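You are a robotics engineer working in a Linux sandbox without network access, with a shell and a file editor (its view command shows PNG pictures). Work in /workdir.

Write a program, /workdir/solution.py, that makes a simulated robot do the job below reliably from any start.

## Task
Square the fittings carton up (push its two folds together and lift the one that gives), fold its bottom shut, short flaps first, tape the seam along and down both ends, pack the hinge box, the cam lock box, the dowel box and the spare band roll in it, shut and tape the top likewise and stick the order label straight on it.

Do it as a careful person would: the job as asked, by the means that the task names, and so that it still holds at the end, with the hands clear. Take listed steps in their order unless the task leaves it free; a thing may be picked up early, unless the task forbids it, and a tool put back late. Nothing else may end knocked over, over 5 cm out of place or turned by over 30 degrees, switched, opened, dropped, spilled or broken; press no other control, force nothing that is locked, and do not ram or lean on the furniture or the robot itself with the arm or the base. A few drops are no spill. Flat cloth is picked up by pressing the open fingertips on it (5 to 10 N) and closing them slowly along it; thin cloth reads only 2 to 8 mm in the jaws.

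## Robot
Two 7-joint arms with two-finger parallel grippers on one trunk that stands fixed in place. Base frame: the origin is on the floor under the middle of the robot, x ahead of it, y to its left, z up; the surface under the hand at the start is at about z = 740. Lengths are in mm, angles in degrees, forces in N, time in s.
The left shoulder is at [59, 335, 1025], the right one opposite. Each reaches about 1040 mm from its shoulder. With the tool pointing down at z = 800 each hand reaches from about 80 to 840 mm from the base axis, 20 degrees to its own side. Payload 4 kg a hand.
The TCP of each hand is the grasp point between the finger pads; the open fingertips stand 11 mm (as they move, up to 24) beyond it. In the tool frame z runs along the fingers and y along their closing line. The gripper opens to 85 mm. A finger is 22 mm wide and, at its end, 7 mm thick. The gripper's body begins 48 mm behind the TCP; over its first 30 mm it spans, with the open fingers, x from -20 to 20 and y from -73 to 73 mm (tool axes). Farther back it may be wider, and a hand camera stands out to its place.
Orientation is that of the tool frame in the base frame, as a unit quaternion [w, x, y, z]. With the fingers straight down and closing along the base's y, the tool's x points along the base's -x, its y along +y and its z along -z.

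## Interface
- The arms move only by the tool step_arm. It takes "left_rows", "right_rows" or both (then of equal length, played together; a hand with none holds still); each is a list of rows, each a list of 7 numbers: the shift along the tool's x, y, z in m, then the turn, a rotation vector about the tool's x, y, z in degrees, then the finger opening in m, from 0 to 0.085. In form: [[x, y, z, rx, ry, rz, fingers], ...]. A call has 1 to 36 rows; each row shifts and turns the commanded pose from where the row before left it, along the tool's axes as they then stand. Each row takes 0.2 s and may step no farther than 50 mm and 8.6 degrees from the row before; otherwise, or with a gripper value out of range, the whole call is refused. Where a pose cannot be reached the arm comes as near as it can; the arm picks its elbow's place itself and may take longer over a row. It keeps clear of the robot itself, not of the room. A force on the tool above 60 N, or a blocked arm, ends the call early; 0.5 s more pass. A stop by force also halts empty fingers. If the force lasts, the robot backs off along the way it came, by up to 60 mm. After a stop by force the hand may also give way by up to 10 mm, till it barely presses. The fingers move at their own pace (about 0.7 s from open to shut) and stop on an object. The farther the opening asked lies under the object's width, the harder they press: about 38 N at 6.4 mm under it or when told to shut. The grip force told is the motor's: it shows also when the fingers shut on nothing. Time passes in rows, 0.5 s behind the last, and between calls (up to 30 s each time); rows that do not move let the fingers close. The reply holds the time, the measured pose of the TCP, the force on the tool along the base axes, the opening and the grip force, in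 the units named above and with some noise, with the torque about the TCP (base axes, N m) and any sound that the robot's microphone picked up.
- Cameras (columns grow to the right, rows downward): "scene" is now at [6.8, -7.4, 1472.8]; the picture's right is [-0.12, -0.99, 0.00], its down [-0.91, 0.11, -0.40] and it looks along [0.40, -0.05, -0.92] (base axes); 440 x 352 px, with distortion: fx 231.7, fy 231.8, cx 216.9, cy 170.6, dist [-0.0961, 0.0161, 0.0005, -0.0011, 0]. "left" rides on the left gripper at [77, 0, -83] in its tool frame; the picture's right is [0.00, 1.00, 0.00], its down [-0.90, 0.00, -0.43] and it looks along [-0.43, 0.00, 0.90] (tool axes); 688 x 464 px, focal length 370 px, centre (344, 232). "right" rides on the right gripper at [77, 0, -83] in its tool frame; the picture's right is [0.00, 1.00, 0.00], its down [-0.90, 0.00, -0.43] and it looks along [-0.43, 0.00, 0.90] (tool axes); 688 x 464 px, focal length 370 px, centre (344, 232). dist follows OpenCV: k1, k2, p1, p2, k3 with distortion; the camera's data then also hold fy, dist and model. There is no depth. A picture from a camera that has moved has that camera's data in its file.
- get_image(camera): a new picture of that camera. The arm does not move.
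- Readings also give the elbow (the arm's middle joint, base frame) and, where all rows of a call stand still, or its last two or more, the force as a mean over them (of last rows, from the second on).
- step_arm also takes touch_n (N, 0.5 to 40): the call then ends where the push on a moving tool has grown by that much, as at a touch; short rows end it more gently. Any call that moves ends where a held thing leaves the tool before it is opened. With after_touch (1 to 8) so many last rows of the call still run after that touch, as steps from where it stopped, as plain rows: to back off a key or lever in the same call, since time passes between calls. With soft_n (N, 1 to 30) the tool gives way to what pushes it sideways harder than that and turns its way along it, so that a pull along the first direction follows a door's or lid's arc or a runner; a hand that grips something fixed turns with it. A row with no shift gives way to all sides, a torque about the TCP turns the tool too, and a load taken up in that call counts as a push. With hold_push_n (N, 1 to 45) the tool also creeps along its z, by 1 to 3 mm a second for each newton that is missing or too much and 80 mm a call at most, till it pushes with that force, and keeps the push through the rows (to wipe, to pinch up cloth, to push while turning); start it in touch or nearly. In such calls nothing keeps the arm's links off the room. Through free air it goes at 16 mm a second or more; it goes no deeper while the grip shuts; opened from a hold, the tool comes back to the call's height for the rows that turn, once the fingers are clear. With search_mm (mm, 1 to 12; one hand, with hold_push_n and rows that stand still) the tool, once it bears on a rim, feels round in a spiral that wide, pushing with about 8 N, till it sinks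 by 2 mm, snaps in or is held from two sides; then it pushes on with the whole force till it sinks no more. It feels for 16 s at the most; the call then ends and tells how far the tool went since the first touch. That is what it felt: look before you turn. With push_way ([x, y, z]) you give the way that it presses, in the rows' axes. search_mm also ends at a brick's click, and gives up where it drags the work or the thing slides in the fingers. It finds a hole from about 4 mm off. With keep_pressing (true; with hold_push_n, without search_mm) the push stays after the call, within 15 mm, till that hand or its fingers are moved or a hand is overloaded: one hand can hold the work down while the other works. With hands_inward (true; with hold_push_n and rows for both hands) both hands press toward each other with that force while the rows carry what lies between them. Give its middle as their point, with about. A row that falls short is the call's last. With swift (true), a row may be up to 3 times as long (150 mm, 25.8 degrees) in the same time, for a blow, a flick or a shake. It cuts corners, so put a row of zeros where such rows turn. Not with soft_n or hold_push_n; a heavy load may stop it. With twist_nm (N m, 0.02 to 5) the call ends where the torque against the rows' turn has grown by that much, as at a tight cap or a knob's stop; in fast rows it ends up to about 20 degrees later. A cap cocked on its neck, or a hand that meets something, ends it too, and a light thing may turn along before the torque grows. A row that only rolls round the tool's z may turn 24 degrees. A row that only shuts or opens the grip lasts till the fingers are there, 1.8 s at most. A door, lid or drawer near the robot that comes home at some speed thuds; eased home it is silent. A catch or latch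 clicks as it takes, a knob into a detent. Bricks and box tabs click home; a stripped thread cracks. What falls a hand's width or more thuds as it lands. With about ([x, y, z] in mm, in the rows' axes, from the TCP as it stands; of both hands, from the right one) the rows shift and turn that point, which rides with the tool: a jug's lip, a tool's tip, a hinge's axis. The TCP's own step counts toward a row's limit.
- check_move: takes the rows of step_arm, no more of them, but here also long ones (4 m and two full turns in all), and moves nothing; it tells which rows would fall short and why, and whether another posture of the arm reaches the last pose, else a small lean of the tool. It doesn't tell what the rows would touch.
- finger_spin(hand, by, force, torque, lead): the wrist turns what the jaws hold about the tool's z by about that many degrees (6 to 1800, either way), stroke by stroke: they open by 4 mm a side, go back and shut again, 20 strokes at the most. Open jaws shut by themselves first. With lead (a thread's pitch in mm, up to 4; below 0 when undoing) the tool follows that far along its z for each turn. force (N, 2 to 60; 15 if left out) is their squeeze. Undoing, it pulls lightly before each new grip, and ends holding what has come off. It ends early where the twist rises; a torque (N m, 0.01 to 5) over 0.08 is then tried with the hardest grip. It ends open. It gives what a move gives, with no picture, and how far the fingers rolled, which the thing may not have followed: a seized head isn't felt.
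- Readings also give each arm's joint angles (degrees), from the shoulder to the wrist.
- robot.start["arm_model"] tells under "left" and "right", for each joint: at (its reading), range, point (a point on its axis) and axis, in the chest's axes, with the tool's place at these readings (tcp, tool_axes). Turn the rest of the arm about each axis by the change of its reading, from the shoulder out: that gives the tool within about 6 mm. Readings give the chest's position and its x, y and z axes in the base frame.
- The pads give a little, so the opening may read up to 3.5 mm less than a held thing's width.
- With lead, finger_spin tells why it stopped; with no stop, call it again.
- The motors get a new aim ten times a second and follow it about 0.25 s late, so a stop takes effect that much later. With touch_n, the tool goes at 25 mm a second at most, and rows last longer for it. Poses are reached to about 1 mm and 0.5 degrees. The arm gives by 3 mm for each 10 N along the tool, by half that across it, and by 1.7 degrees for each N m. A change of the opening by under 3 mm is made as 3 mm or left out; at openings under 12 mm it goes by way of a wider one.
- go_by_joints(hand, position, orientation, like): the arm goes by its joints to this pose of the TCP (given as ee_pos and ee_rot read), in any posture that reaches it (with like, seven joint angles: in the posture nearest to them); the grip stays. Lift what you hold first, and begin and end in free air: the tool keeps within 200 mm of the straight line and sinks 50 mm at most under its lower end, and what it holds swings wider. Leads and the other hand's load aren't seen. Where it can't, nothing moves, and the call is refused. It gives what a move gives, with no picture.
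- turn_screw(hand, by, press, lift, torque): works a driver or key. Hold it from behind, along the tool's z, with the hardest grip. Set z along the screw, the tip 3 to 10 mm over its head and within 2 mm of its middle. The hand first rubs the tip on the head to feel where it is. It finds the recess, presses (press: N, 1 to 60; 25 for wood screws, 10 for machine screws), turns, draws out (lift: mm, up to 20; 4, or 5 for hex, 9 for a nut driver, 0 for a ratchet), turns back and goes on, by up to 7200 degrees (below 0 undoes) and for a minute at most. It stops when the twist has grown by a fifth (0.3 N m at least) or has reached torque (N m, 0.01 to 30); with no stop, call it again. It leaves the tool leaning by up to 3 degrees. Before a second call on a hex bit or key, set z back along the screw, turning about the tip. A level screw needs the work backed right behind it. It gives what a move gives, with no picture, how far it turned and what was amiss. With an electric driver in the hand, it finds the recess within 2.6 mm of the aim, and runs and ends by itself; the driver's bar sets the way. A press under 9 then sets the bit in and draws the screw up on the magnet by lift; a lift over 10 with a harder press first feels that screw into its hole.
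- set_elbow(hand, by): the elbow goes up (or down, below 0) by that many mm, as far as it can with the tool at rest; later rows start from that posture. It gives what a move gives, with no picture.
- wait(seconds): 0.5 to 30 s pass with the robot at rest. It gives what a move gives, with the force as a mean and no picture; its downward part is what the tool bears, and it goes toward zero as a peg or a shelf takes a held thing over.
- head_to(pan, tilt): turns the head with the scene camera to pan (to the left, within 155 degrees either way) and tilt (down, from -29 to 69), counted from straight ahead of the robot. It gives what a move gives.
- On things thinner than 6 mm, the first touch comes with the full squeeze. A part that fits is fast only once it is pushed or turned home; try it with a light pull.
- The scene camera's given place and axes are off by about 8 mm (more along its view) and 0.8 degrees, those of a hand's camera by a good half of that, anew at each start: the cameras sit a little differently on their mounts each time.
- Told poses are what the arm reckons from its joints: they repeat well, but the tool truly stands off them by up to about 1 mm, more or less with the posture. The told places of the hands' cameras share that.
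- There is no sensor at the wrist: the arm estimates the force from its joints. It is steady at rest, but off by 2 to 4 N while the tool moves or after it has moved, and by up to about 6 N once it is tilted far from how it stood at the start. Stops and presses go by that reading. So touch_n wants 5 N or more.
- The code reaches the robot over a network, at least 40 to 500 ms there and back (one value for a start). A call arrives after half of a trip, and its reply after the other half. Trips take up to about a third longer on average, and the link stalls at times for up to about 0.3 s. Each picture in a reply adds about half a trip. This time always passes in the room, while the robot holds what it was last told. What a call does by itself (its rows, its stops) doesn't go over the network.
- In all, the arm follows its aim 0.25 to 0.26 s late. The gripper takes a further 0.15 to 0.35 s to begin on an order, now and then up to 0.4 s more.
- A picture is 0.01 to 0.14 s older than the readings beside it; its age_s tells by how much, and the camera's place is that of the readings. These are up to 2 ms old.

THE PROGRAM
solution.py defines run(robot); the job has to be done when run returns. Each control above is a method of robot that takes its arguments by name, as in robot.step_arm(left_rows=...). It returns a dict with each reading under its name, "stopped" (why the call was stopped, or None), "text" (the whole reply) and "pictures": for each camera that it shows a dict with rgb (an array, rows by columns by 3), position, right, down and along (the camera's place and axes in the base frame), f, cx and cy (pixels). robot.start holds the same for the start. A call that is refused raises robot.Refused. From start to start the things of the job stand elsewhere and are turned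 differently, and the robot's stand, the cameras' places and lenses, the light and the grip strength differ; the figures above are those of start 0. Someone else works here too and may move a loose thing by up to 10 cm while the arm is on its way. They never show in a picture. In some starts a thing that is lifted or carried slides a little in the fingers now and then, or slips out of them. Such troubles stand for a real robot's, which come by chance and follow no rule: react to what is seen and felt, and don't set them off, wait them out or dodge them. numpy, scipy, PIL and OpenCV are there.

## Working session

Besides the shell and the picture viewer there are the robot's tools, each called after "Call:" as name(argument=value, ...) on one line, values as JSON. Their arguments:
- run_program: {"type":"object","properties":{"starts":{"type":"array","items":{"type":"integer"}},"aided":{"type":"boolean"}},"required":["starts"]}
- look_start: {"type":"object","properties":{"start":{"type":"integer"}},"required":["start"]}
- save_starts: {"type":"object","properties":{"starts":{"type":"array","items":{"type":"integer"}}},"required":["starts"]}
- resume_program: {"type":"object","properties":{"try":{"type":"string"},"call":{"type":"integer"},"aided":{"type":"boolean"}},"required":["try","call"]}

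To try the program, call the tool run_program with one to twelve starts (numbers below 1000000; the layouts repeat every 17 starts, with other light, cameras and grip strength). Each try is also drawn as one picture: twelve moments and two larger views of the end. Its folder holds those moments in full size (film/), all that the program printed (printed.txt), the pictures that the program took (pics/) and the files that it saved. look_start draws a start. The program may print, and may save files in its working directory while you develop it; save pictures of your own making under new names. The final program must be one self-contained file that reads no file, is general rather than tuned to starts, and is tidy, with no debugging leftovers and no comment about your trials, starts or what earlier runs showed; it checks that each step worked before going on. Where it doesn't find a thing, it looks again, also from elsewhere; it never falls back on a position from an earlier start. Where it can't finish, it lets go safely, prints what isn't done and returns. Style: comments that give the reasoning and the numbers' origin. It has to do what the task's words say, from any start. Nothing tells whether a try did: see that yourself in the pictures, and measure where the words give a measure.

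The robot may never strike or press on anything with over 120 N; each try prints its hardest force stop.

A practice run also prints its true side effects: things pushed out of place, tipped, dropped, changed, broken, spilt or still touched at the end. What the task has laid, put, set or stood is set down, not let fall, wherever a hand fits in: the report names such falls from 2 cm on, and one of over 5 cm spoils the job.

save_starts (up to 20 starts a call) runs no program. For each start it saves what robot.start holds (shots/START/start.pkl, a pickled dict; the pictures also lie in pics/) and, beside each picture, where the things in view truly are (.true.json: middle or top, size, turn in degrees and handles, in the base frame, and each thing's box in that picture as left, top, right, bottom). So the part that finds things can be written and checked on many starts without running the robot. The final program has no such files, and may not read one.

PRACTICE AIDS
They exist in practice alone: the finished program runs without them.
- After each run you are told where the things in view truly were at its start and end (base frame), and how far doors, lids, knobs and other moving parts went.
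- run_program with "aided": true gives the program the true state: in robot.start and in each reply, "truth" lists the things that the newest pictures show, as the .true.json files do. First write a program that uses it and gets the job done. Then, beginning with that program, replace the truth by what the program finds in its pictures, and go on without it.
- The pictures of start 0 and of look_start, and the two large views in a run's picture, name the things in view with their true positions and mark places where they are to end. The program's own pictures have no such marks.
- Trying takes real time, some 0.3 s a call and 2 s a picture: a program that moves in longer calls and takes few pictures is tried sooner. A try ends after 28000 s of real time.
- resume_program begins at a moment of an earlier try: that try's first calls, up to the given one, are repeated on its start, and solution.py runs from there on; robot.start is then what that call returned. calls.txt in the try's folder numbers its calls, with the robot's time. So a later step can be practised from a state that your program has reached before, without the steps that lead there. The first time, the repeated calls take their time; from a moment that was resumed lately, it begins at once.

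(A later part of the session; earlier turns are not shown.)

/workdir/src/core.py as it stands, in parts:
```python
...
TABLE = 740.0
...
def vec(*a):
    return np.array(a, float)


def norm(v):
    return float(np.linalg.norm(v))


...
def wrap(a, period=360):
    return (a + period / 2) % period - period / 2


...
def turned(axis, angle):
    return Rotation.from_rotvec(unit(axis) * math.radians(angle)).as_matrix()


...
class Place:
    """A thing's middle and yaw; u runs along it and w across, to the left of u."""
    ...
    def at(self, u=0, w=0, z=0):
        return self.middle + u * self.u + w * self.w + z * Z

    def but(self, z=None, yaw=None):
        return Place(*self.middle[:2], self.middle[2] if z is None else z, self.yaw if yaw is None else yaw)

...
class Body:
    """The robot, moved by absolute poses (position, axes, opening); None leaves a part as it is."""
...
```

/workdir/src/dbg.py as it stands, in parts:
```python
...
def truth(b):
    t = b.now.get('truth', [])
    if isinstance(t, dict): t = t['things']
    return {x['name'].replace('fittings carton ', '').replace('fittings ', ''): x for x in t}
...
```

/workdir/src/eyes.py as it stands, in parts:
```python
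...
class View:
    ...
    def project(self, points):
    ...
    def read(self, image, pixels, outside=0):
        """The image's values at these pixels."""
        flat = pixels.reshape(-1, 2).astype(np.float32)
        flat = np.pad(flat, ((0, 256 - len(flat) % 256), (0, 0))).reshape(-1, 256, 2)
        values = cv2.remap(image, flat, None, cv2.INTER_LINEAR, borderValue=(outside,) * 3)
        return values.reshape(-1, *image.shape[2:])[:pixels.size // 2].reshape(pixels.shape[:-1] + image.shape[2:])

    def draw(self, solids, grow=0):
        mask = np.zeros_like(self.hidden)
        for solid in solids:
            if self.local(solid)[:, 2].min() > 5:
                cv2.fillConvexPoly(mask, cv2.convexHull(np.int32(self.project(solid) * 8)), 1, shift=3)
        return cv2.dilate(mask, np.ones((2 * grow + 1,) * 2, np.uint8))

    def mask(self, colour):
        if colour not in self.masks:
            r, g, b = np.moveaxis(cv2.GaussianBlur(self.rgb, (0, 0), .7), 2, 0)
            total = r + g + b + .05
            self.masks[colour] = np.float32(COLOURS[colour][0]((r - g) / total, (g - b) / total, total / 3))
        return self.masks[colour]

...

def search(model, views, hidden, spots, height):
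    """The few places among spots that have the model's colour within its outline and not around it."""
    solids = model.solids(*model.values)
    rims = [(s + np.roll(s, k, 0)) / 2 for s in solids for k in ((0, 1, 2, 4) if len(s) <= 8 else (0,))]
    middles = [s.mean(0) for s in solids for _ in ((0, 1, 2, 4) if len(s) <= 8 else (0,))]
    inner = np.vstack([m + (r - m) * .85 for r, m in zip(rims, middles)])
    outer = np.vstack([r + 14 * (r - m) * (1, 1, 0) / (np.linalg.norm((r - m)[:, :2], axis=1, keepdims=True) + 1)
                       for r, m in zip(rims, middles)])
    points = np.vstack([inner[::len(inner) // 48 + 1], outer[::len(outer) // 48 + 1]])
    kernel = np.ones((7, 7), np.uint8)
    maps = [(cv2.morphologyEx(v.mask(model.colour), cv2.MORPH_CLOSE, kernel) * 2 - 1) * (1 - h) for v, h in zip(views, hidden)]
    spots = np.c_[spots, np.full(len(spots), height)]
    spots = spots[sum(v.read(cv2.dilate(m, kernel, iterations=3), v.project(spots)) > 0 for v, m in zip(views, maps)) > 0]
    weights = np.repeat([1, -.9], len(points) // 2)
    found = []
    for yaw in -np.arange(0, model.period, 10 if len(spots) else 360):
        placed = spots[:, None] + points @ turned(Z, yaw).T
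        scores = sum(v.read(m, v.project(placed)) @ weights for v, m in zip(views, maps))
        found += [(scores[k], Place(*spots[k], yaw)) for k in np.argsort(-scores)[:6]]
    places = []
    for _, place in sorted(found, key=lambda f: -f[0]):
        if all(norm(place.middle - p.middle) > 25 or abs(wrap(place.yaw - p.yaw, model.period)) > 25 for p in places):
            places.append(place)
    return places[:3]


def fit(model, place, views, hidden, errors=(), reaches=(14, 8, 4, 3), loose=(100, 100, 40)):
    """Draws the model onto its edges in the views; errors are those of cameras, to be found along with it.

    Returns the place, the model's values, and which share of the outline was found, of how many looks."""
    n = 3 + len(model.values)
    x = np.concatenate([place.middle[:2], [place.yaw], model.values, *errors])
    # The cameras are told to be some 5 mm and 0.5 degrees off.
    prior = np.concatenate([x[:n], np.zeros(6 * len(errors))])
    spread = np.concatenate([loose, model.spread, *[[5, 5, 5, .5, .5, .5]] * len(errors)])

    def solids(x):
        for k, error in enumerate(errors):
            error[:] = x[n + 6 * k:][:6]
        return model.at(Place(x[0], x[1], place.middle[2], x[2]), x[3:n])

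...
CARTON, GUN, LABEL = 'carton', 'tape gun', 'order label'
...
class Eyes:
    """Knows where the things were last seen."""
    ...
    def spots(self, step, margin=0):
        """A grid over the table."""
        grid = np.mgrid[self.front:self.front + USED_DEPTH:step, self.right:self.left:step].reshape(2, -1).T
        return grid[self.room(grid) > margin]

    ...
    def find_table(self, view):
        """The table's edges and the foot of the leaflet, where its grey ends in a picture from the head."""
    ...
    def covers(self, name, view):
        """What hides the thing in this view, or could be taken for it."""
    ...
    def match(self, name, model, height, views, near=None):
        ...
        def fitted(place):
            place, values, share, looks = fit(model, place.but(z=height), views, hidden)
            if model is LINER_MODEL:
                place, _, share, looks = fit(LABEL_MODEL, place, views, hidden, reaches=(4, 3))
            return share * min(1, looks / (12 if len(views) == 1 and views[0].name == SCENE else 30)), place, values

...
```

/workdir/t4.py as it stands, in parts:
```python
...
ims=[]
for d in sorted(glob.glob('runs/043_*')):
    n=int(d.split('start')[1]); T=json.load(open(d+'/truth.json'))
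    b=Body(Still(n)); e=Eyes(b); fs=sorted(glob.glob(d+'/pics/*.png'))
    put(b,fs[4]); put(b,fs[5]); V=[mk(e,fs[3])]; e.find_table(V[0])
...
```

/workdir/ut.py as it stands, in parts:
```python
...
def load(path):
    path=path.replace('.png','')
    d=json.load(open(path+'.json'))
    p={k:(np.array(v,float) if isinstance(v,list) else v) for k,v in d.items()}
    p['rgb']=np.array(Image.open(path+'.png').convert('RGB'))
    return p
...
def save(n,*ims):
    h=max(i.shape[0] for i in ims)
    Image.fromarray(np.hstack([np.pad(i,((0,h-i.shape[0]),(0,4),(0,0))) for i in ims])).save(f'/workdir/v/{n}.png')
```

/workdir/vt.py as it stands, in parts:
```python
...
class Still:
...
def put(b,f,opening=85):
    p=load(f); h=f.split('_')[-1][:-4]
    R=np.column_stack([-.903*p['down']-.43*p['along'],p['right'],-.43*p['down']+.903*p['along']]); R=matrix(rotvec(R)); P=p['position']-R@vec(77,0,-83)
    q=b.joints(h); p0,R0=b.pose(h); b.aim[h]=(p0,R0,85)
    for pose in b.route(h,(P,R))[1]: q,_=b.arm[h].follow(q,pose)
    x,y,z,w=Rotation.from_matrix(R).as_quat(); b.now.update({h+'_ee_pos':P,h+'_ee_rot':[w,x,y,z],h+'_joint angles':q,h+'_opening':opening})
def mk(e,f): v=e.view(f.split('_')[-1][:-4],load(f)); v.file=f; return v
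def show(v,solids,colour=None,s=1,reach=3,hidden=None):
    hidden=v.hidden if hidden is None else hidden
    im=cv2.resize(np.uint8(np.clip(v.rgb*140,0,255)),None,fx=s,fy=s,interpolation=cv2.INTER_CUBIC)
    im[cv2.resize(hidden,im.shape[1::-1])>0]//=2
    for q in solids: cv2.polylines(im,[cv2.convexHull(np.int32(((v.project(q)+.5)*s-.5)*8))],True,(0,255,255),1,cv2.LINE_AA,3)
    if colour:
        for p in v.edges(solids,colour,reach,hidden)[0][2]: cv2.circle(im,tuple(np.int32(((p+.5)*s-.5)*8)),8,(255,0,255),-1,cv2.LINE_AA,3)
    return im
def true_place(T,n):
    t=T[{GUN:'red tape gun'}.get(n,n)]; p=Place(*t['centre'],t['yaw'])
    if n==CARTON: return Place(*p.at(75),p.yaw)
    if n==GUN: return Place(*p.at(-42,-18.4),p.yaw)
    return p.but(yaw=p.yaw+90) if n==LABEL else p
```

```bash
cd /workdir && cat fake.py && cat lay.py && ls runs && ls runs/043_start4 runs/043_start4/pics && cat runs/043_start4/truth.json | head -c 3000
```

```text
import os,sys,json,pickle; os.environ['OMP_NUM_THREADS']='1'; os.environ['OPENBLAS_NUM_THREADS']='1'
exec(''.join(open('/workdir/src/%s.py'%f).read() for f in ('core','skills','plan','job0')))
EDGE=[279,375,428,325,455,337,409,419,375,435,371,419,309,409,363,415,315]
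LEAF=[733,825,845,778,915,778,872,825,825,890,805,880,740,805,833,853,783]
def expect(*a): pass
def world(s):
    th={}
    for c in ['scene','right','left']:
        for t in json.load(open(f'/workdir/shots/{s}/pics/000_{c}.true.json'))['things']: th[t['name']]=t
    if s in (4,9): th['red tape gun']={'centre':{4:[690,-110,769],9:[690,-135,769]}[s],'yaw':0}
    P=lambda n:Place(*th[n]['centre'],th[n]['yaw'])
    c=P('fittings carton'); g=P('red tape gun')
    W=dict(flat=Place(*c.at(75)[:2],TABLE,c.yaw),gun=Place(*g.at(-42,-17.5)[:2],777,g.yaw),edge=EDGE[s],leaflet=LEAF[s],label=P('order label'))
    W['things']=[(g.at(38,8),55),(g.at(-100,-18),15),(g.at(141,-50),15)]
    for n,(sz,_) in GOODS.items(): W[n]=P(n); W['things'].append((W[n].middle,(sz[0]+sz[1])/4))
    ob={'table':(vec(EDGE[s]+400,0,640),np.eye(3),vec(400,900,100)),'roll':(g.at(38,8),np.eye(3),vec(48,48,29)),
        'handle':(g.at(-85,-18),turned(Z,g.yaw),vec(68,11,16)),'disp':(W['label'].at(0,55,-38),turned(Z,W['label'].yaw),vec(48,55,37)),
        'leaf':(vec(LEAF[s]+48,20,872),turned(Y,20),vec(3,210,141))}
    for n,(sz,_) in GOODS.items(): ob[n]=(W[n].middle,turned(Z,W[n].yaw),vec(*sz)/2)
    return W,ob
def spheres(p,R,g,P):
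    t=tip_length(g); s=[(x,y*(g/2+3.5),t-4,4) for x in(-7,7) for y in(-1,1)]
    s+=[(x,y*(38+g*.35),-32,8) for x in(-10,10) for y in(-1,1)]+[(x,y*58,-75,10) for x in(-10,10) for y in(-1,1)]
    s+=[(0,0,-100,38),(0,0,-150,46),(0,0,-200,46),(0,0,-255,46),(0,0,-308,50),(77,0,-83,20),(55,25,-165,22),(55,-25,-165,22)]
    s=np.array(s); c=p+s[:,:3]@R.T
    fa=np.array([P[5]+(P[3]-P[5])*f for f in(.25,.5,.75,1)])
    return np.vstack([c,fa]),np.r_[s[:,3],[50]*4]
def sd(c,r,b):
    d=np.abs((c-b[0])@b[1])-b[2]
    return (np.linalg.norm(np.maximum(d,0),axis=1)+np.minimum(d.max(1),0)-r).min()
class Fake:
    class Refused(Exception): pass
    def __init__(s,n,ob):
        s.start=pickle.load(open(f'/workdir/shots/{n}/start.pkl','rb')); s.ob=ob
        s.A={h:Arm(s.start['arm_model'][h],vec(*s.start['chest position'])) for h in HANDS}
        s.q={h:vec(*s.start[h+'_joint angles']) for h in HANDS}; s.g={h:85 for h in HANDS}
        s.c={h:s.A[h].forward(s.q[h])[:2] for h in HANDS}; s.tag='-'; s.box=None; s.bad={}; s.first={}; s.t=0; s.nj=0
        s.start.update(s.rep())
    def note(s,k,v):
        fr=sys._getframe(2)
        while fr.f_code.co_name in('call','move','shift','grip','fly','step_arm'): fr=fr.f_back
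        k=s.first.setdefault((s.tag,k[:6]),'%s:%d %s'%(s.tag[:7],fr.f_lineno-OFF,k))
        if abs(v)>abs(s.bad.get(k,0)): s.bad[k]=int(v)
    def rep(s):
        o={'stopped':None,'text':''}
        for h in HANDS:
            p,R=s.c[h]; x,y,z,w=Rotation.from_matrix(R).as_quat()
            o.update({h+'_ee_pos':p,h+'_ee_rot':[w,x,y,z],h+'_joint angles':s.q[h],h+'_opening':s.g[h],h+'_grip_force':0})
        return o
    def wait(s,seconds): s.t+=seconds; return s.rep()
    def go_by_joints(s,hand,position,orientation,like): s.q[hand]=vec(*like); s.t+=2; s.nj+=1; return s.rep()
    def get_image(s,camera): return s.rep()
    def step_arm(s,touch_n=None,**kw):
        flying=sys._getframe(3).f_code.co_name=='fly'
        n=len(next(iter(kw.values()))); s.t+=.2*n+.8
        for k in range(n):
            for h in HANDS:
                if h+'_rows' not in kw: continue
                r=np.array(kw[h+'_rows'][k]); p,R=s.c[h]
                assert norm(r[:3])<=.05 and norm(r[3:6])<=8.6
                s.c[h]=(p+R@r[:3]*1000,R@matrix(np.radians(r[3:6]))); s.g[h]=r[6]*1000
            if k%2 and k<n-1: continue
            S={}
            for h in HANDS:
                if h+'_rows' in kw:
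                    s.q[h],e=s.A[h].follow(s.q[h],s.c[h])
                    if e>8: s.note(h[0]+' miss q'+''.join(str(i+1) for i in np.where(abs(s.q[h]-s.A[h].middle)>s.A[h].limit-s.A[h].middle-1)[0]),e)
                p,R,P,_=s.A[h].forward(s.q[h]); S[h]=c,r=spheres(p,R,s.g[h],P)
                if h+'_rows' not in kw: continue
                for n_,b in s.ob.items():
                    if n_==s.tag or (n_ in('handle','roll') and s.tag in('gun','tape','gunback') and h==RIGHT): continue
                    d=sd(c,r,b)
                    if d<(-3 if n_=='table' else 3): s.note(h[0]+' '+n_[:5],d-.99 if d<0 else d+1)
                if flying and s.box:
                    d=sd(c,r,s.box)
                    if d<5: s.note(h[0]+' BOX',d-.99 if d<0 else d+1)
            d=(np.linalg.norm(S[LEFT][0][:,None]-S[RIGHT][0],axis=2)-S[LEFT][1][:,None]-S[RIGHT][1]).min()
            if d<10: s.note('hands',d-.99 if d<0 else d+1)
        return s.rep()
OFF=open('/workdir/src/core.py').read().count('\n')
def one(n):
    global mark
    W,ob=world(n); f=Fake(n,ob); b=Body(f); out=[]
    def mark(tag,p):
        if f.tag in GOODS: ob.pop(f.tag,None)
        f.tag=tag; f.box=None
        if tag=='spot': out.append('(%d,%d|%d)'%(*p.middle[:2],p.yaw))
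        elif p is not None:
            z=p.middle[2]; Rz=turned(Z,p.yaw)
            if z==ON_SIDE: f.box=(p.middle,Rz,vec(113,123,78))
            else:
                top=z+(50 if tag in('gun','tape','gunback','back','flip2','label') else 95 if tag=='hold' else 123)
                f.box=(vec(*p.middle[:2],(top+740)/2),Rz,vec(113,78,(top-740)/2))
    job(b,W)
    return '%d %s t%d j%d '%(n,''.join(out),f.t,f.nj)+'; '.join('%s %d'%kv for kv in f.bad.items())
if __name__=='__main__':
    from multiprocessing import Pool
    for r in Pool(2).imap(one,[int(a) for a in sys.argv[1:]] or range(17)): print(r[:int(os.environ.get('W',700))],flush=True)
from vt import *
EDGE=[279,375,428,325,455,337,409,419,375,435,371,419,309,409,363,415,315]
LEAF=[733,825,845,778,915,778,872,825,825,890,805,880,740,805,833,853,783]
ims=[]
for s in range(17):
    th={}
    for c in ['scene','right','left']:
        for t in json.load(open(f'shots/{s}/pics/000_{c}.true.json'))['things']: th[t['name']]=t
    if s in (4,9): th['red tape gun']={'centre':{4:[711,-133,769],9:[663,-151,769]}[s],'yaw':{4:-5,9:-9}[s]}
    im=np.full((240,400,3),255,np.uint8); px=lambda P:np.int32(np.c_[(650-P[:,1])/3.1,(980-P[:,0])/3.1])
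    def dr(n,sol,col):
        p=Place(*th[n]['centre'],th[n]['yaw'])
        for q in sol: cv2.fillConvexPoly(im,cv2.convexHull(px(p.middle+q@np.array([p.u,p.w,Z]))),col)
    for x in range(300,1000,100): cv2.line(im,*px(np.array([[x,700],[x,-700]])),(225,225,225)); cv2.putText(im,str(x),tuple(px(np.array([[x,650]]))[0]),0,.3,(0,0,0))
    for y in range(-600,700,200): cv2.line(im,*px(np.array([[200,y],[1000,y]])),(225,225,225) if y else (150,150,150))
    dr('fittings carton',[block((-111,261),(-124,124),(0,))],(190,150,100)); dr('fittings carton',[block((-111,261),(-48,48),(0,))],(160,120,70))
    for n,(l,w,c) in {'hinge box':(110,55,(0,0,200)),'cam lock box':(80,50,(0,150,0)),'dowel box':(70,45,(220,200,0))}.items(): dr(n,[block((-l/2,l/2),(-w/2,w/2),(0,))],c)
    dr('spare band roll',[drum(0,0,28,(0,))],(150,90,30)); dr('red tape gun',[drum(38,8,54,(0,)),block((-151,-20),(-29,-8),(0,)),drum(141,-50,13,(0,))],(220,40,0))
    dr('order label',[block((-53,53),(3,98),(0,))],(100,100,120)); dr('order label',[block((-30,30),(-45,45),(0,))],(200,200,230))
    cv2.line(im,*px(np.array([[EDGE[s],700],[EDGE[s],-700]])),(0,0,0)); cv2.line(im,*px(np.array([[LEAF[s],230],[LEAF[s],-190]])),(0,0,0),2); cv2.putText(im,str(s),(370,15),0,.5,(0,0,0))
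    ims.append(im)
ims+=[np.full_like(im,255)]*3
Image=__import__('PIL.Image').Image; Image.fromarray(np.vstack([np.hstack(ims[k:k+4]) for k in range(0,20,4)])).save('v/a.png')
002_start0
003_start0
004_start5
005_start5
006_start5
007_start5
008_start5
009_start5
010_start10
011_start10
012_start10
013_start10
014_start10
015_start10
016_start10
017_start10
018_start10
019_start10
020_start10
021_start10
022_start10
023_start10
024_start10
025_start10
026_start10
027_start10
028_start10
029_start10
030_start10
031_start10
032_start10
033_start10
034_start10
035_start10
036_start10
037_start10
038_start10
039_start10
040_start10
041_start10
042_start10
043_start0
043_start1
043_start12
043_start13
043_start15
043_start4
043_start8
043_start9
runs/043_start4:
calls.txt
errs.pkl
film
film.png
log.txt
pics
printed.txt
solution.py
truth.json

runs/043_start4/pics:
000_left.json
000_left.png
000_right.json
000_right.png
000_scene.json
000_scene.png
005_scene.json
005_scene.png
006_left.json
006_left.png
007_right.json
007_right.png
011_left.json
011_left.png
012_right.json
012_right.png
015_left.json
015_left.png
016_right.json
016_right.png
017_scene.json
017_scene.png
{"carton": {"name": "fittings carton", "centre": [629.0, 211.0, 742.0], "size": [220.0, 96.0, 4.0], "yaw": -83.0, "tilt": 0, "foot_top_z": [740.0, 743.0]}, "hinge box": {"name": "hinge box", "centre": [844.0, 366.0, 757.0], "size": [110.0, 55.0, 35.0], "yaw": -37.0, "tilt": 0, "foot_top_z": [740.0, 775.0]}, "inside": {"name": "fittings carton inside", "top": [587.0, 206.0, 818.0], "size": [208.0, 138.0], "yaw": -83.0}, "cam lock box": {"name": "cam lock box", "centre": [747.0, 531.0, 755.0], "size": [80.0, 50.0, 30.0], "yaw": 127.0, "tilt": 0, "foot_top_z": [740.0, 770.0]}, "dowel box": {"name": "dowel box", "centre":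 [624.0, 387.0, 756.0], "size": [70.0, 45.0, 32.0], "yaw": -2.0, "tilt": 0, "foot_top_z": [740.0, 772.0]}, "spare band roll": {"name": "spare band roll", "centre": [651.0, 558.0, 751.0], "size": [55.0, 57.0, 22.0], "yaw": 14.0, "tilt": 0, "foot_top_z": [740.0, 762.0]}, "order label": {"name": "order label", "centre": [643.0, -290.0, 815.0], "size": [60.0, 90.0, 0.0], "yaw": -121.0, "tilt": 0, "foot_top_z": [814.0, 816.0]}, "back bottom flap": {"name": "fittings carton back bottom flap", "centre": [561.0, 52.0, 751.0], "handles": [[536.0, 13.0, 751.0]], "moves": "turns", "axis": [0.12, -0.99, 0.0], "pivot": [599.0, 57.0, 751.0], "now": 0.0, "shut_open": [90.0, 0.0]}, "right bottom flap": {"name": "fittings carton right bottom flap", "centre": [569.0, 18.0, 744.0], "handles": [[537.0, 38.0, 744.0]], "moves": "turns", "axis": [-0.12, 0.99, -0.03], "pivot": [607.0, 22.0, 744.0], "now": -0.0, "shut_open": [90.0, 0.0]}, "front bottom flap": {"name": "fittings carton front bottom flap", "centre": [544.0, 201.0, 742.0], "handles": [[510.0, 233.0, 742.0]], "moves": "turns", "axis": [-0.12, 0.99, 0.0], "pivot": [581.0, 206.0, 742.0], "now": 0.0, "shut_open": [90.0, 0.0]}, "left bottom flap": {"name": "fittings carton left bottom flap", "centre": [543.0, 236.0, 748.0], "handles": [[517.0, 209.0, 749.0]], "moves": "turns", "axis": [0.12, -0.99, 0.03], "pivot": [581.0, 241.0, 748.0], "now": 0.0, "shut_open": [90.0, 0.0]}, "back wall": {"name": "fittings carton back wall", "centre": [647.0, 62.0, 751.0], "moves": "turns", "axis": [-0.99, -0.12, 0.0], "pivot": [660.0, -47.0, 749.0], "now": 178.0, "shut_open": [90.0, 0.0]}, "left wall": {"name": "fittings carton left wall", "centre": [625.0, 246.0, 748.0], "moves": "turns", "axis": [-0.99, -0.12, 0.0], "pivot": [634.0, 172.0, 749.0], "now":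 2.0, "shut_open": [90.0, 0.0]}, "left top flap": {"name": "fittings carton left top flap", "centre": [707.0, 256.0, 748.0], "handles": [[737.0, 259.0, 748.0]], "moves": "turns", "axis": [-0.12, 0.99, -0.03], "pivot": [669.0, 251.0, 748.0], "now": 0.0, "shut_open": [90.0, 0.0]}, "front top flap": {"name": "fittings carton front top flap", "centre": [715.0, 221.0, 742.0], "handles": [[745.0, 225.0, 742.0]], "moves": "turns", "axis": [0.12, -0.99, 0.0], "pivot": [677.0, 217.0, 742.0], "now": 0.0, "shut_open": [90.0, 0.0]}, "order label dispenser": {"name": "order la
```

```bash
cd /workdir && cat > t5.py <<'E'
from vt import *
for d in sorted(glob.glob('runs/043_*')):
    n=int(d.split('start')[1]); T=json.load(open(d+'/truth.json')); b=Body(Still(n)); e=Eyes(b); fs=sorted(glob.glob(d+'/pics/*.png'))
    V0=[mk(e,fs[0]),mk(e,fs[1])]; put(b,fs[4]); put(b,fs[5]); V=[mk(e,fs[3])]; e.find_table(V[0]); V+=[mk(e,fs[4]),mk(e,fs[5])]
    p=true_place(T,CARTON).but(z=TABLE)
    o='%2d '%n
    for v in V:
        pts=np.array([p.at(u,w,10) for u in range(-160,161,20) for w in range(-100,101,20)])
        px=v.project(pts); c=v.read(v.rgb,px)[v.read(v.hidden,px,1)==0]
        if len(c)<10: continue
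        s=c.sum(1)+.05; o+='| %s a %.3f b %.3f v %.2f tint %s '%(v.name[0],np.median((c[:,0]-c[:,1])/s),np.median((c[:,1]-c[:,2])/s),np.median(s/3),np.round(e.tint[v.name],2))
    print(o)
    if n==4: save('a',show(V[0],[],s=1.5),np.repeat(np.uint8(cv2.resize(V[0].mask('brown'),None,fx=1.5,fy=1.5)*255)[...,None],3,2))
E
python3 t5.py
```

```text
 0 | s a 0.070 b 0.081 v 0.79 tint [1.03 1.   0.96] | l a 0.071 b 0.083 v 0.73 tint [1.06 1.   0.94] | r a 0.068 b 0.080 v 0.89 tint [1.06 1.   0.94] 
 1 | s a 0.069 b 0.086 v 0.83 tint [1.1  0.99 0.9 ] | l a 0.073 b 0.083 v 0.71 tint [1.16 0.97 0.87] | r a 0.071 b 0.084 v 0.85 tint [1.06 0.99 0.95] 
12 | s a 0.065 b 0.080 v 0.76 tint [1.04 1.02 0.94] | l a 0.070 b 0.081 v 0.73 tint [1.06 1.01 0.94] | r a 0.070 b 0.084 v 0.80 tint [1.11 1.   0.89] 
13 | s a 0.068 b 0.084 v 0.78 tint [1.1 1.  0.9] | l a 0.072 b 0.087 v 0.69 tint [1.11 1.01 0.89] | r a 0.070 b 0.086 v 0.79 tint [1.07 1.01 0.92] 
15 | s a 0.069 b 0.084 v 0.76 tint [1.11 0.98 0.91] | l a 0.070 b 0.082 v 0.73 tint [1.06 1.   0.94] | r a 0.066 b 0.082 v 0.79 tint [1.02 1.   0.99] 
 4 | s a 0.066 b 0.084 v 0.78 tint [1.07 1.   0.93] | l a 0.069 b 0.081 v 0.68 tint [1.03 1.01 0.96] | r a 0.064 b 0.086 v 0.84 tint [1.08 1.   0.93] 
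 8 | s a 0.069 b 0.084 v 0.74 tint [1.11 0.99 0.9 ] | l a 0.067 b 0.080 v 0.71 tint [1.06 1.   0.94] | r a 0.066 b 0.083 v 0.87 tint [1.1 1.  0.9] 
 9 | s a 0.069 b 0.085 v 0.76 tint [1.05 1.   0.95] | l a 0.070 b 0.084 v 0.70 tint [1.06 1.   0.94] | r a 0.068 b 0.083 v 0.85 tint [1.05 1.   0.95] 
```

View /workdir/v/a.png

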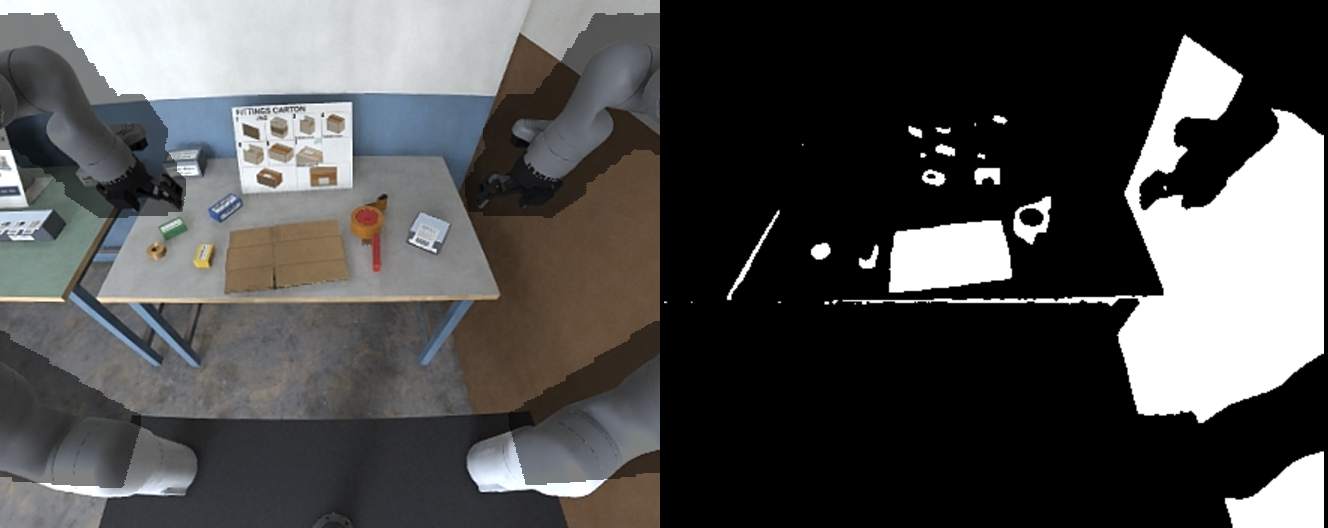

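```bash
cd /workdir && cat > t5.py <<'E'
from vt import *
d='runs/043_start4'; n=4
T=json.load(open(d+'/truth.json')); b=Body(Still(n)); e=Eyes(b); fs=sorted(glob.glob(d+'/pics/*.png'))
V0=[mk(e,fs[0]),mk(e,fs[1])]; put(b,fs[4]); put(b,fs[5]); V=[mk(e,fs[3])]; e.find_table(V[0]); print(e.front,e.right,e.left,e.leaflet)
p=true_place(T,CARTON).but(z=TABLE); print(p.middle,p.yaw)
hid=[e.covers(CARTON,V[0])]
for q in search(FLAT,V,hid,e.spots(12),TABLE)+[p]:
    r=fit(FLAT,q,V,hid); print(q.middle,q.yaw,'->',r[0].middle.round(),round(r[0].yaw),r[2:])
save('a',show(V[0],FLAT.at(p),'brown',s=3,reach=14)[300:700,350:900])
E
python3 t5.py; cat runs/043_start4/log.txt | cut -c1-200; python3 -c "
import json
for t in json.load(open('/workdir/shots/4/pics/000_scene.true.json'))['things'][:8]: print(t['name'],t.get('centre'),t.get('yaw'))"
```

```text
470 -504 676 [(np.float64(934.25), np.float64(-17.0)), (np.float64(912.75), np.float64(413.0))]
[638.14020076 136.55903863 740.        ] -83.0
[554.   0. 740.] -90 -> [566.  -2. 740.] -90 (np.float64(0.3103448275862069), 58)
[554.  96. 740.] -90 -> [565. 118. 740.] -89 (np.float64(0.46551724137931033), 58)
[554. 168. 740.] -90 -> [564. 165. 740.] -89 (np.float64(0.3103448275862069), 58)
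[638.14020076 136.55903863 740.        ] -83.0 -> [639. 127. 740.] -83 (np.float64(0.37037037037037035), 54)
1 run:864 | 629,211,742 y-83 t0 I587,206,818 W 2 . 178 B 0 0 0 0 T 0 . 0 .  #
2 run:865 l[522 541 1042] e[-0 -0 -0] F[1 -0 2] g85/0 r[376 -2 1076] e[0 -0 -0] F[0 0 -1] g85/0 | 629,211,742 y-83 t0 I587,206,818 W 2 . 178 B 0 0 0 0 T 0 . . .  # [0 32 45 72 -22 85 -138] [46 20 -0 7
3 park:381 l[500 359 1080] e[0 -1 0] F[1 0 1] g85/0 r[500 -359 1079] e[0 1 -1] F[0 -1 -1] g85/0 | 629,211,742 y-83 t0 I587,206,818 W 2 . . B 0 . 0 . T 0 . 0 .  # [4 4 10 100 -3 57 7] [24 4 31 100 -5 5
7 run:868 l[574 259 1071] e[-0 0 -1] F[2 0 1] g85/0 r[575 14 1072] e[1 -0 -1] F[0 -2 -2] g85/0 | 629,211,742 y-83 t0 I587,206,818 W 2 2 178 B 0 0 0 0 T 0 . 0 .  # [12 11 6 95 -2 48 -7] [55 28 25 72 -0
8 settle:328 | 629,211,742 y-83 t0 I587,206,818 W 2 2 178 B 0 0 0 0 T 0 . 0 .  #
11 run:869 l[559 318 1041] e[-0 0 -0] F[1 0 2] g85/0 r[559 -45 1042] e[0 -0 0] F[0 1 -0] g85/0 | I587,206,818 W 2 . 178 B 0 . 0 0 T 0 . 0 0  # [17 17 22 90 -10 60 -83] [42 28 14 73 -0 66 -120]
fittings carton [629.0, 211.0, 742.0] -83.0
hinge box [844.0, 366.0, 757.0] -37.0
fittings carton inside None -83.0
cam lock box [747.0, 531.0, 755.0] 127.0
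dowel box [624.0, 387.0, 756.0] -2.0
spare band roll [651.0, 558.0, 751.0] 14.0
order label [643.0, -290.0, 815.0] -121.0
fittings carton back bottom flap [561.0, 52.0, 751.0] None
```

View /workdir/v/a.png

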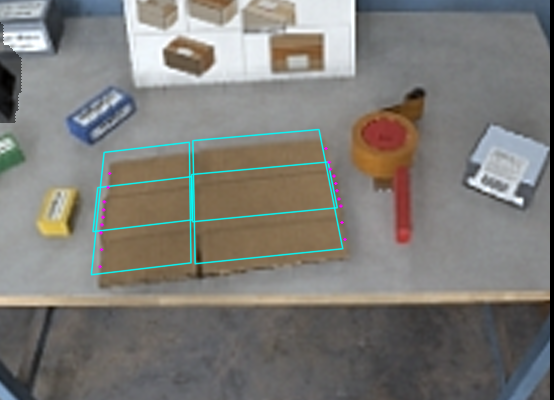

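```bash
cd /workdir && python3 - <<'E'
s=open('src/eyes.py').read()
a=s.index('def search('); b=s.index('def fit(')
s=s[:a]+'''def search(model, views, hidden, spots, height):
    """The few places among spots where the model's outline best covers its colour and nothing else."""
    corners = np.vstack(model.solids(*model.values))
    size = np.ptp(corners[:, :2], axis=0).max()
    mixes = np.random.default_rng(0).dirichlet([.4] * 4, 60)
    solids = model.solids(*model.values)
    points = np.array([mix @ s[np.arange(4) * (len(s) // 4) + k % (len(s) // 4)]
                       for k, (mix, s) in enumerate(zip(mixes, solids * 60))])
    kernel = np.ones((7, 7), np.uint8)
    maps = [(cv2.morphologyEx(v.mask(model.colour), cv2.MORPH_CLOSE, kernel) * 2 - 1) * (1 - h) for v, h in zip(views, hidden)]
    spots = np.c_[spots, np.full(len(spots), height)]
    spots = spots[sum(v.read(cv2.dilate(m, kernel, iterations=3), v.project(spots)) > 0 for v, m in zip(views, maps)) > 0]
    found = []
    for yaw in -np.arange(0, model.period, 10 if len(spots) else 360):
        placed = spots[:, None] + points @ turned(Z, yaw).T
        scores = sum(v.read(m, v.project(placed)).sum(1) for v, m in zip(views, maps))
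        found += [(scores[k], Place(*spots[k], yaw)) for k in np.argsort(-scores)[:6]]

    def cover(place):
        return sum(m[v.draw(model.at(place)) > 0].sum() * (norm(place.middle - v.position) / v.focal[0]) ** 2
                   for v, m in zip(views, maps))

    def climb(place):
        best = cover(place)
        for step in (size / 12, size / 30):
            for _ in range(8):
                options = [Place(*place.middle + d * step * (i, j, 0), place.yaw + d * k * 120 * step / size)
                           for i, j, k in np.eye(3) for d in (-1, 1)]
                score, other = max(((cover(p), p) for p in options), key=lambda option: option[0])
                if score <= best:
                    break
                best, place = score, other
        return best, place

    places = []
    for _, place in sorted(found, key=lambda f: -f[0]):
        if all(norm(place.middle - p.middle) > 25 or abs(wrap(place.yaw - p.yaw, model.period)) > 25 for p in places):
            places.append(place)
    return [place for _, place in sorted(map(climb, places[:5]), key=lambda f: -f[0])[:2]]


'''+s[b:]
s=s.replace("options = [Place(*place.middle + d * step * (i, j, 0),","options = [Place(*place.middle + d * step * vec(i, j, 0),")
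open('src/eyes.py','w').write(s)
E
python3 t3.py; python3 lay.py
```

```text
0 table 286 -716 500 [ 733 -241  754  189]|True 282 -704 [ 723 -247  745  183] car 1,0,0 tap -2,1,0 ord 0,-1,-1 hin 255,354,-6 cam -1,0,0 dow -1,1,0 spa 0,0,-4 t8.1
1 table 394 -472 700 [802 -77 845 353]|True 386 -492 [792 -99 835 331] car 0,1,0 tap -1,1,0 ord 0,-1,0 hin -2,0,0 cam -1,0,0 dow -1,0,1 spa -2,0,-5 t7.4
12 table 322 -648 536 [ 742 -257  742  173]|True 334 -648 [ 758 -251  758  179] car -1,0,0 tap -3,1,0 ord -2,0,0 hin 111,321,-19 cam -1,1,1 dow -1,2,0 spa 0,0,-3 t6.5
13 table 430 -604 576 [ 870 -109  784  321]|True 438 -592 [885 -95 799 335] car -1,-1,0 tap -3,0,0 ord -1,-1,0 hin MISS cam -1,0,0 dow -2,-1,-1 spa -2,0,-1 t6.9
15 table 434 -704 480 [ 911 -309  868  121]|True 434 -688 [ 913 -293  870  137] car -1,1,0 tap -2,1,1 ord 1,-1,0 hin MISS cam -1,1,0 dow 0,1,-1 spa -1,0,0 t6.9
4 table 470 -504 676 [934 -17 912 413]|True 482 -496 [961  -5 939 425] car -2,0,0 tap -3,0,1 ord -1,0,0 hin MISS cam -2,-1,0 dow -1,0,0 spa -1,0,-2 t8.2
8 table 390 -652 548 [ 855 -297  833  133]|True 386 -644 [ 844 -287  823  143] car 0,0,0 tap 56,113,-96 ord 0,-1,-1 hin 1,0,0 cam 0,-1,0 dow 0,0,0 spa 1,0,4 t7.5
9 table 454 -484 704 [920   5 877 435]|True 438 -488 [899  -3 856 427] car 0,0,0 tap -2,1,0 ord -1,0,0 hin MISS cam 0,0,-1 dow 0,1,-1 spa 1,0,4 t6.8
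```

View /workdir/v/a.png

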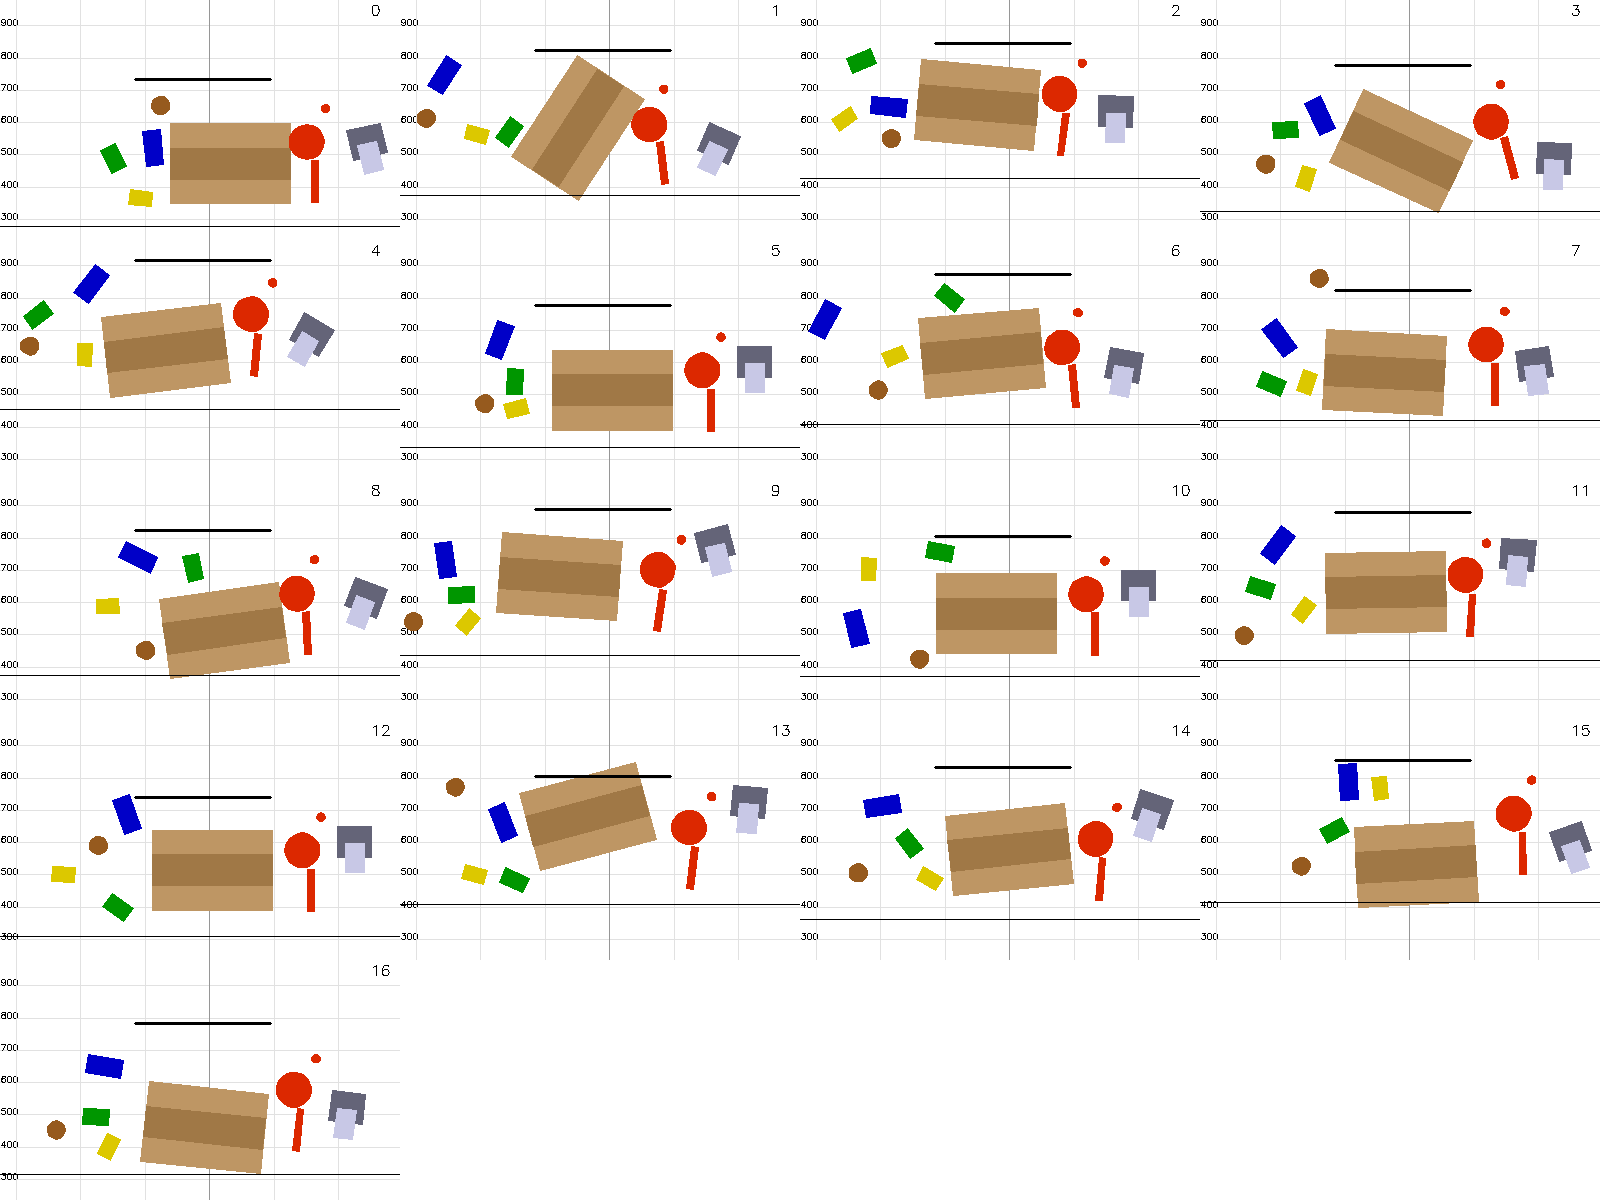

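```bash
cd /workdir && python3 - <<'E'
s=open('src/eyes.py').read()
a=s.index('def search('); b=s.index('def fit(')
s=s[:a]+'''def search(model, views, hidden, spots, height):
    """The few places among spots that have the model's colour within its outline and not around it."""
    solids = model.solids(*model.values)
    size = np.ptp(np.vstack(solids)[:, :2], axis=0).max()
    chance = np.random.default_rng(0)
    inner = np.array([chance.dirichlet([.3] * 4) @ s[chance.choice(len(s), 4, False)] for s in (solids * 48)[:48]])
    hull = cv2.convexHull(np.float32(np.vstack(solids)[:, :2]))[:, 0]
    rim = np.linspace(hull, np.roll(hull, 1, 0), 9)[:8].swapaxes(0, 1).reshape(-1, 2)
    rim = rim[np.linspace(0, len(rim), 33)[:32].astype(int)]
    outer = np.c_[rim + 18 * (rim - hull.mean(0)) / np.linalg.norm(rim - hull.mean(0), axis=1, keepdims=True),
                  np.full(32, inner[:, 2].mean())]
    points, weights = np.vstack([inner, outer]), np.r_[np.ones(48), -np.ones(32)]
    kernel = np.ones((7, 7), np.uint8)
    maps = [(cv2.morphologyEx(v.mask(model.colour), cv2.MORPH_CLOSE, kernel) * 2 - 1) * (1 - h) for v, h in zip(views, hidden)]
    spots = np.c_[spots, np.full(len(spots), height)]
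    spots = spots[sum(v.read(cv2.dilate(m, kernel, iterations=3), v.project(spots)) > 0 for v, m in zip(views, maps)) > 0]
    found = []
    for yaw in -np.arange(0, model.period, 10 if len(spots) else 360):
        placed = spots[:, None] + points @ turned(Z, yaw).T
        scores = sum(v.read(m, v.project(placed)) @ weights for v, m in zip(views, maps))
        found += [(scores[k], Place(*spots[k], yaw)) for k in np.argsort(-scores)[:6]]
    places = []
    for _, place in sorted(found, key=lambda f: -f[0]):
        if all(norm(place.middle - p.middle) > 25 or abs(wrap(place.yaw - p.yaw, model.period)) > 25 for p in places):
            places.append(place)
    return places[:4]


'''+s[b:]
s=s.replace("    size = np.ptp(np.vstack(solids)[:, :2], axis=0).max()\n","")
s=s.replace("place, values, share, looks = fit(model, place.but(z=height), views, hidden)\n","reaches = (28, 14, 8, 4, 3) if name == CARTON else (14, 8, 4, 3)\n            place, values, share, looks = fit(model, place.but(z=height), views, hidden, reaches=reaches)\n")
open('src/eyes.py','w').write(s)
E
python3 t3.py
```

```text
0 table 286 -716 500 [ 733 -241  754  189]|True 282 -704 [ 723 -247  745  183] car 1,0,0 tap -2,1,0 ord 0,-1,-1 hin 0,0,0 cam -1,0,1 dow -1,1,0 spa 0,0,0 t9.8
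1 table 394 -472 700 [802 -77 845 353]|True 386 -492 [792 -99 835 331] car 0,1,0 tap -1,1,0 ord 0,-1,0 hin -2,0,0 cam -1,0,0 dow -1,0,1 spa -2,0,0 t11.2
12 table 322 -648 536 [ 742 -257  742  173]|True 334 -648 [ 758 -251  758  179] car -1,0,0 tap -3,1,0 ord -2,0,0 hin -1,0,0 cam -1,1,1 dow -1,2,0 spa 0,0,-2 t9.6
13 table 430 -604 576 [ 870 -109  784  321]|True 438 -592 [885 -95 799 335] car -1,-1,0 tap -3,0,0 ord -1,-1,0 hin -2,0,0 cam -1,0,0 dow -2,-1,-1 spa -2,0,-3 t10.3
15 table 434 -704 480 [ 911 -309  868  121]|True 434 -688 [ 914 -293  871  137] car -1,1,0 tap -2,1,1 ord 1,-1,0 hin 0,0,-1 cam -1,1,0 dow 0,1,-1 spa -1,0,5 t10.0
4 table 470 -504 676 [934 -17 912 413]|True 482 -496 [961  -5 939 425] car -2,0,0 tap -3,0,1 ord -1,0,0 hin -3,-1,0 cam -2,-1,0 dow -1,0,0 spa -1,0,4 t11.6
8 table 390 -652 548 [ 855 -297  833  133]|True 386 -644 [ 844 -287  823  143] car 0,0,0 tap -3,1,0 ord 0,-1,-1 hin 1,0,0 cam 0,-1,0 dow 0,0,0 spa 1,0,1 t10.3
9 table 454 -484 704 [920   5 877 435]|True 438 -488 [899  -3 856 427] car 0,0,0 tap -2,1,0 ord -1,0,0 hin 1,-1,0 cam 0,0,-1 dow 0,1,-1 spa 1,0,-3 t10.6
```

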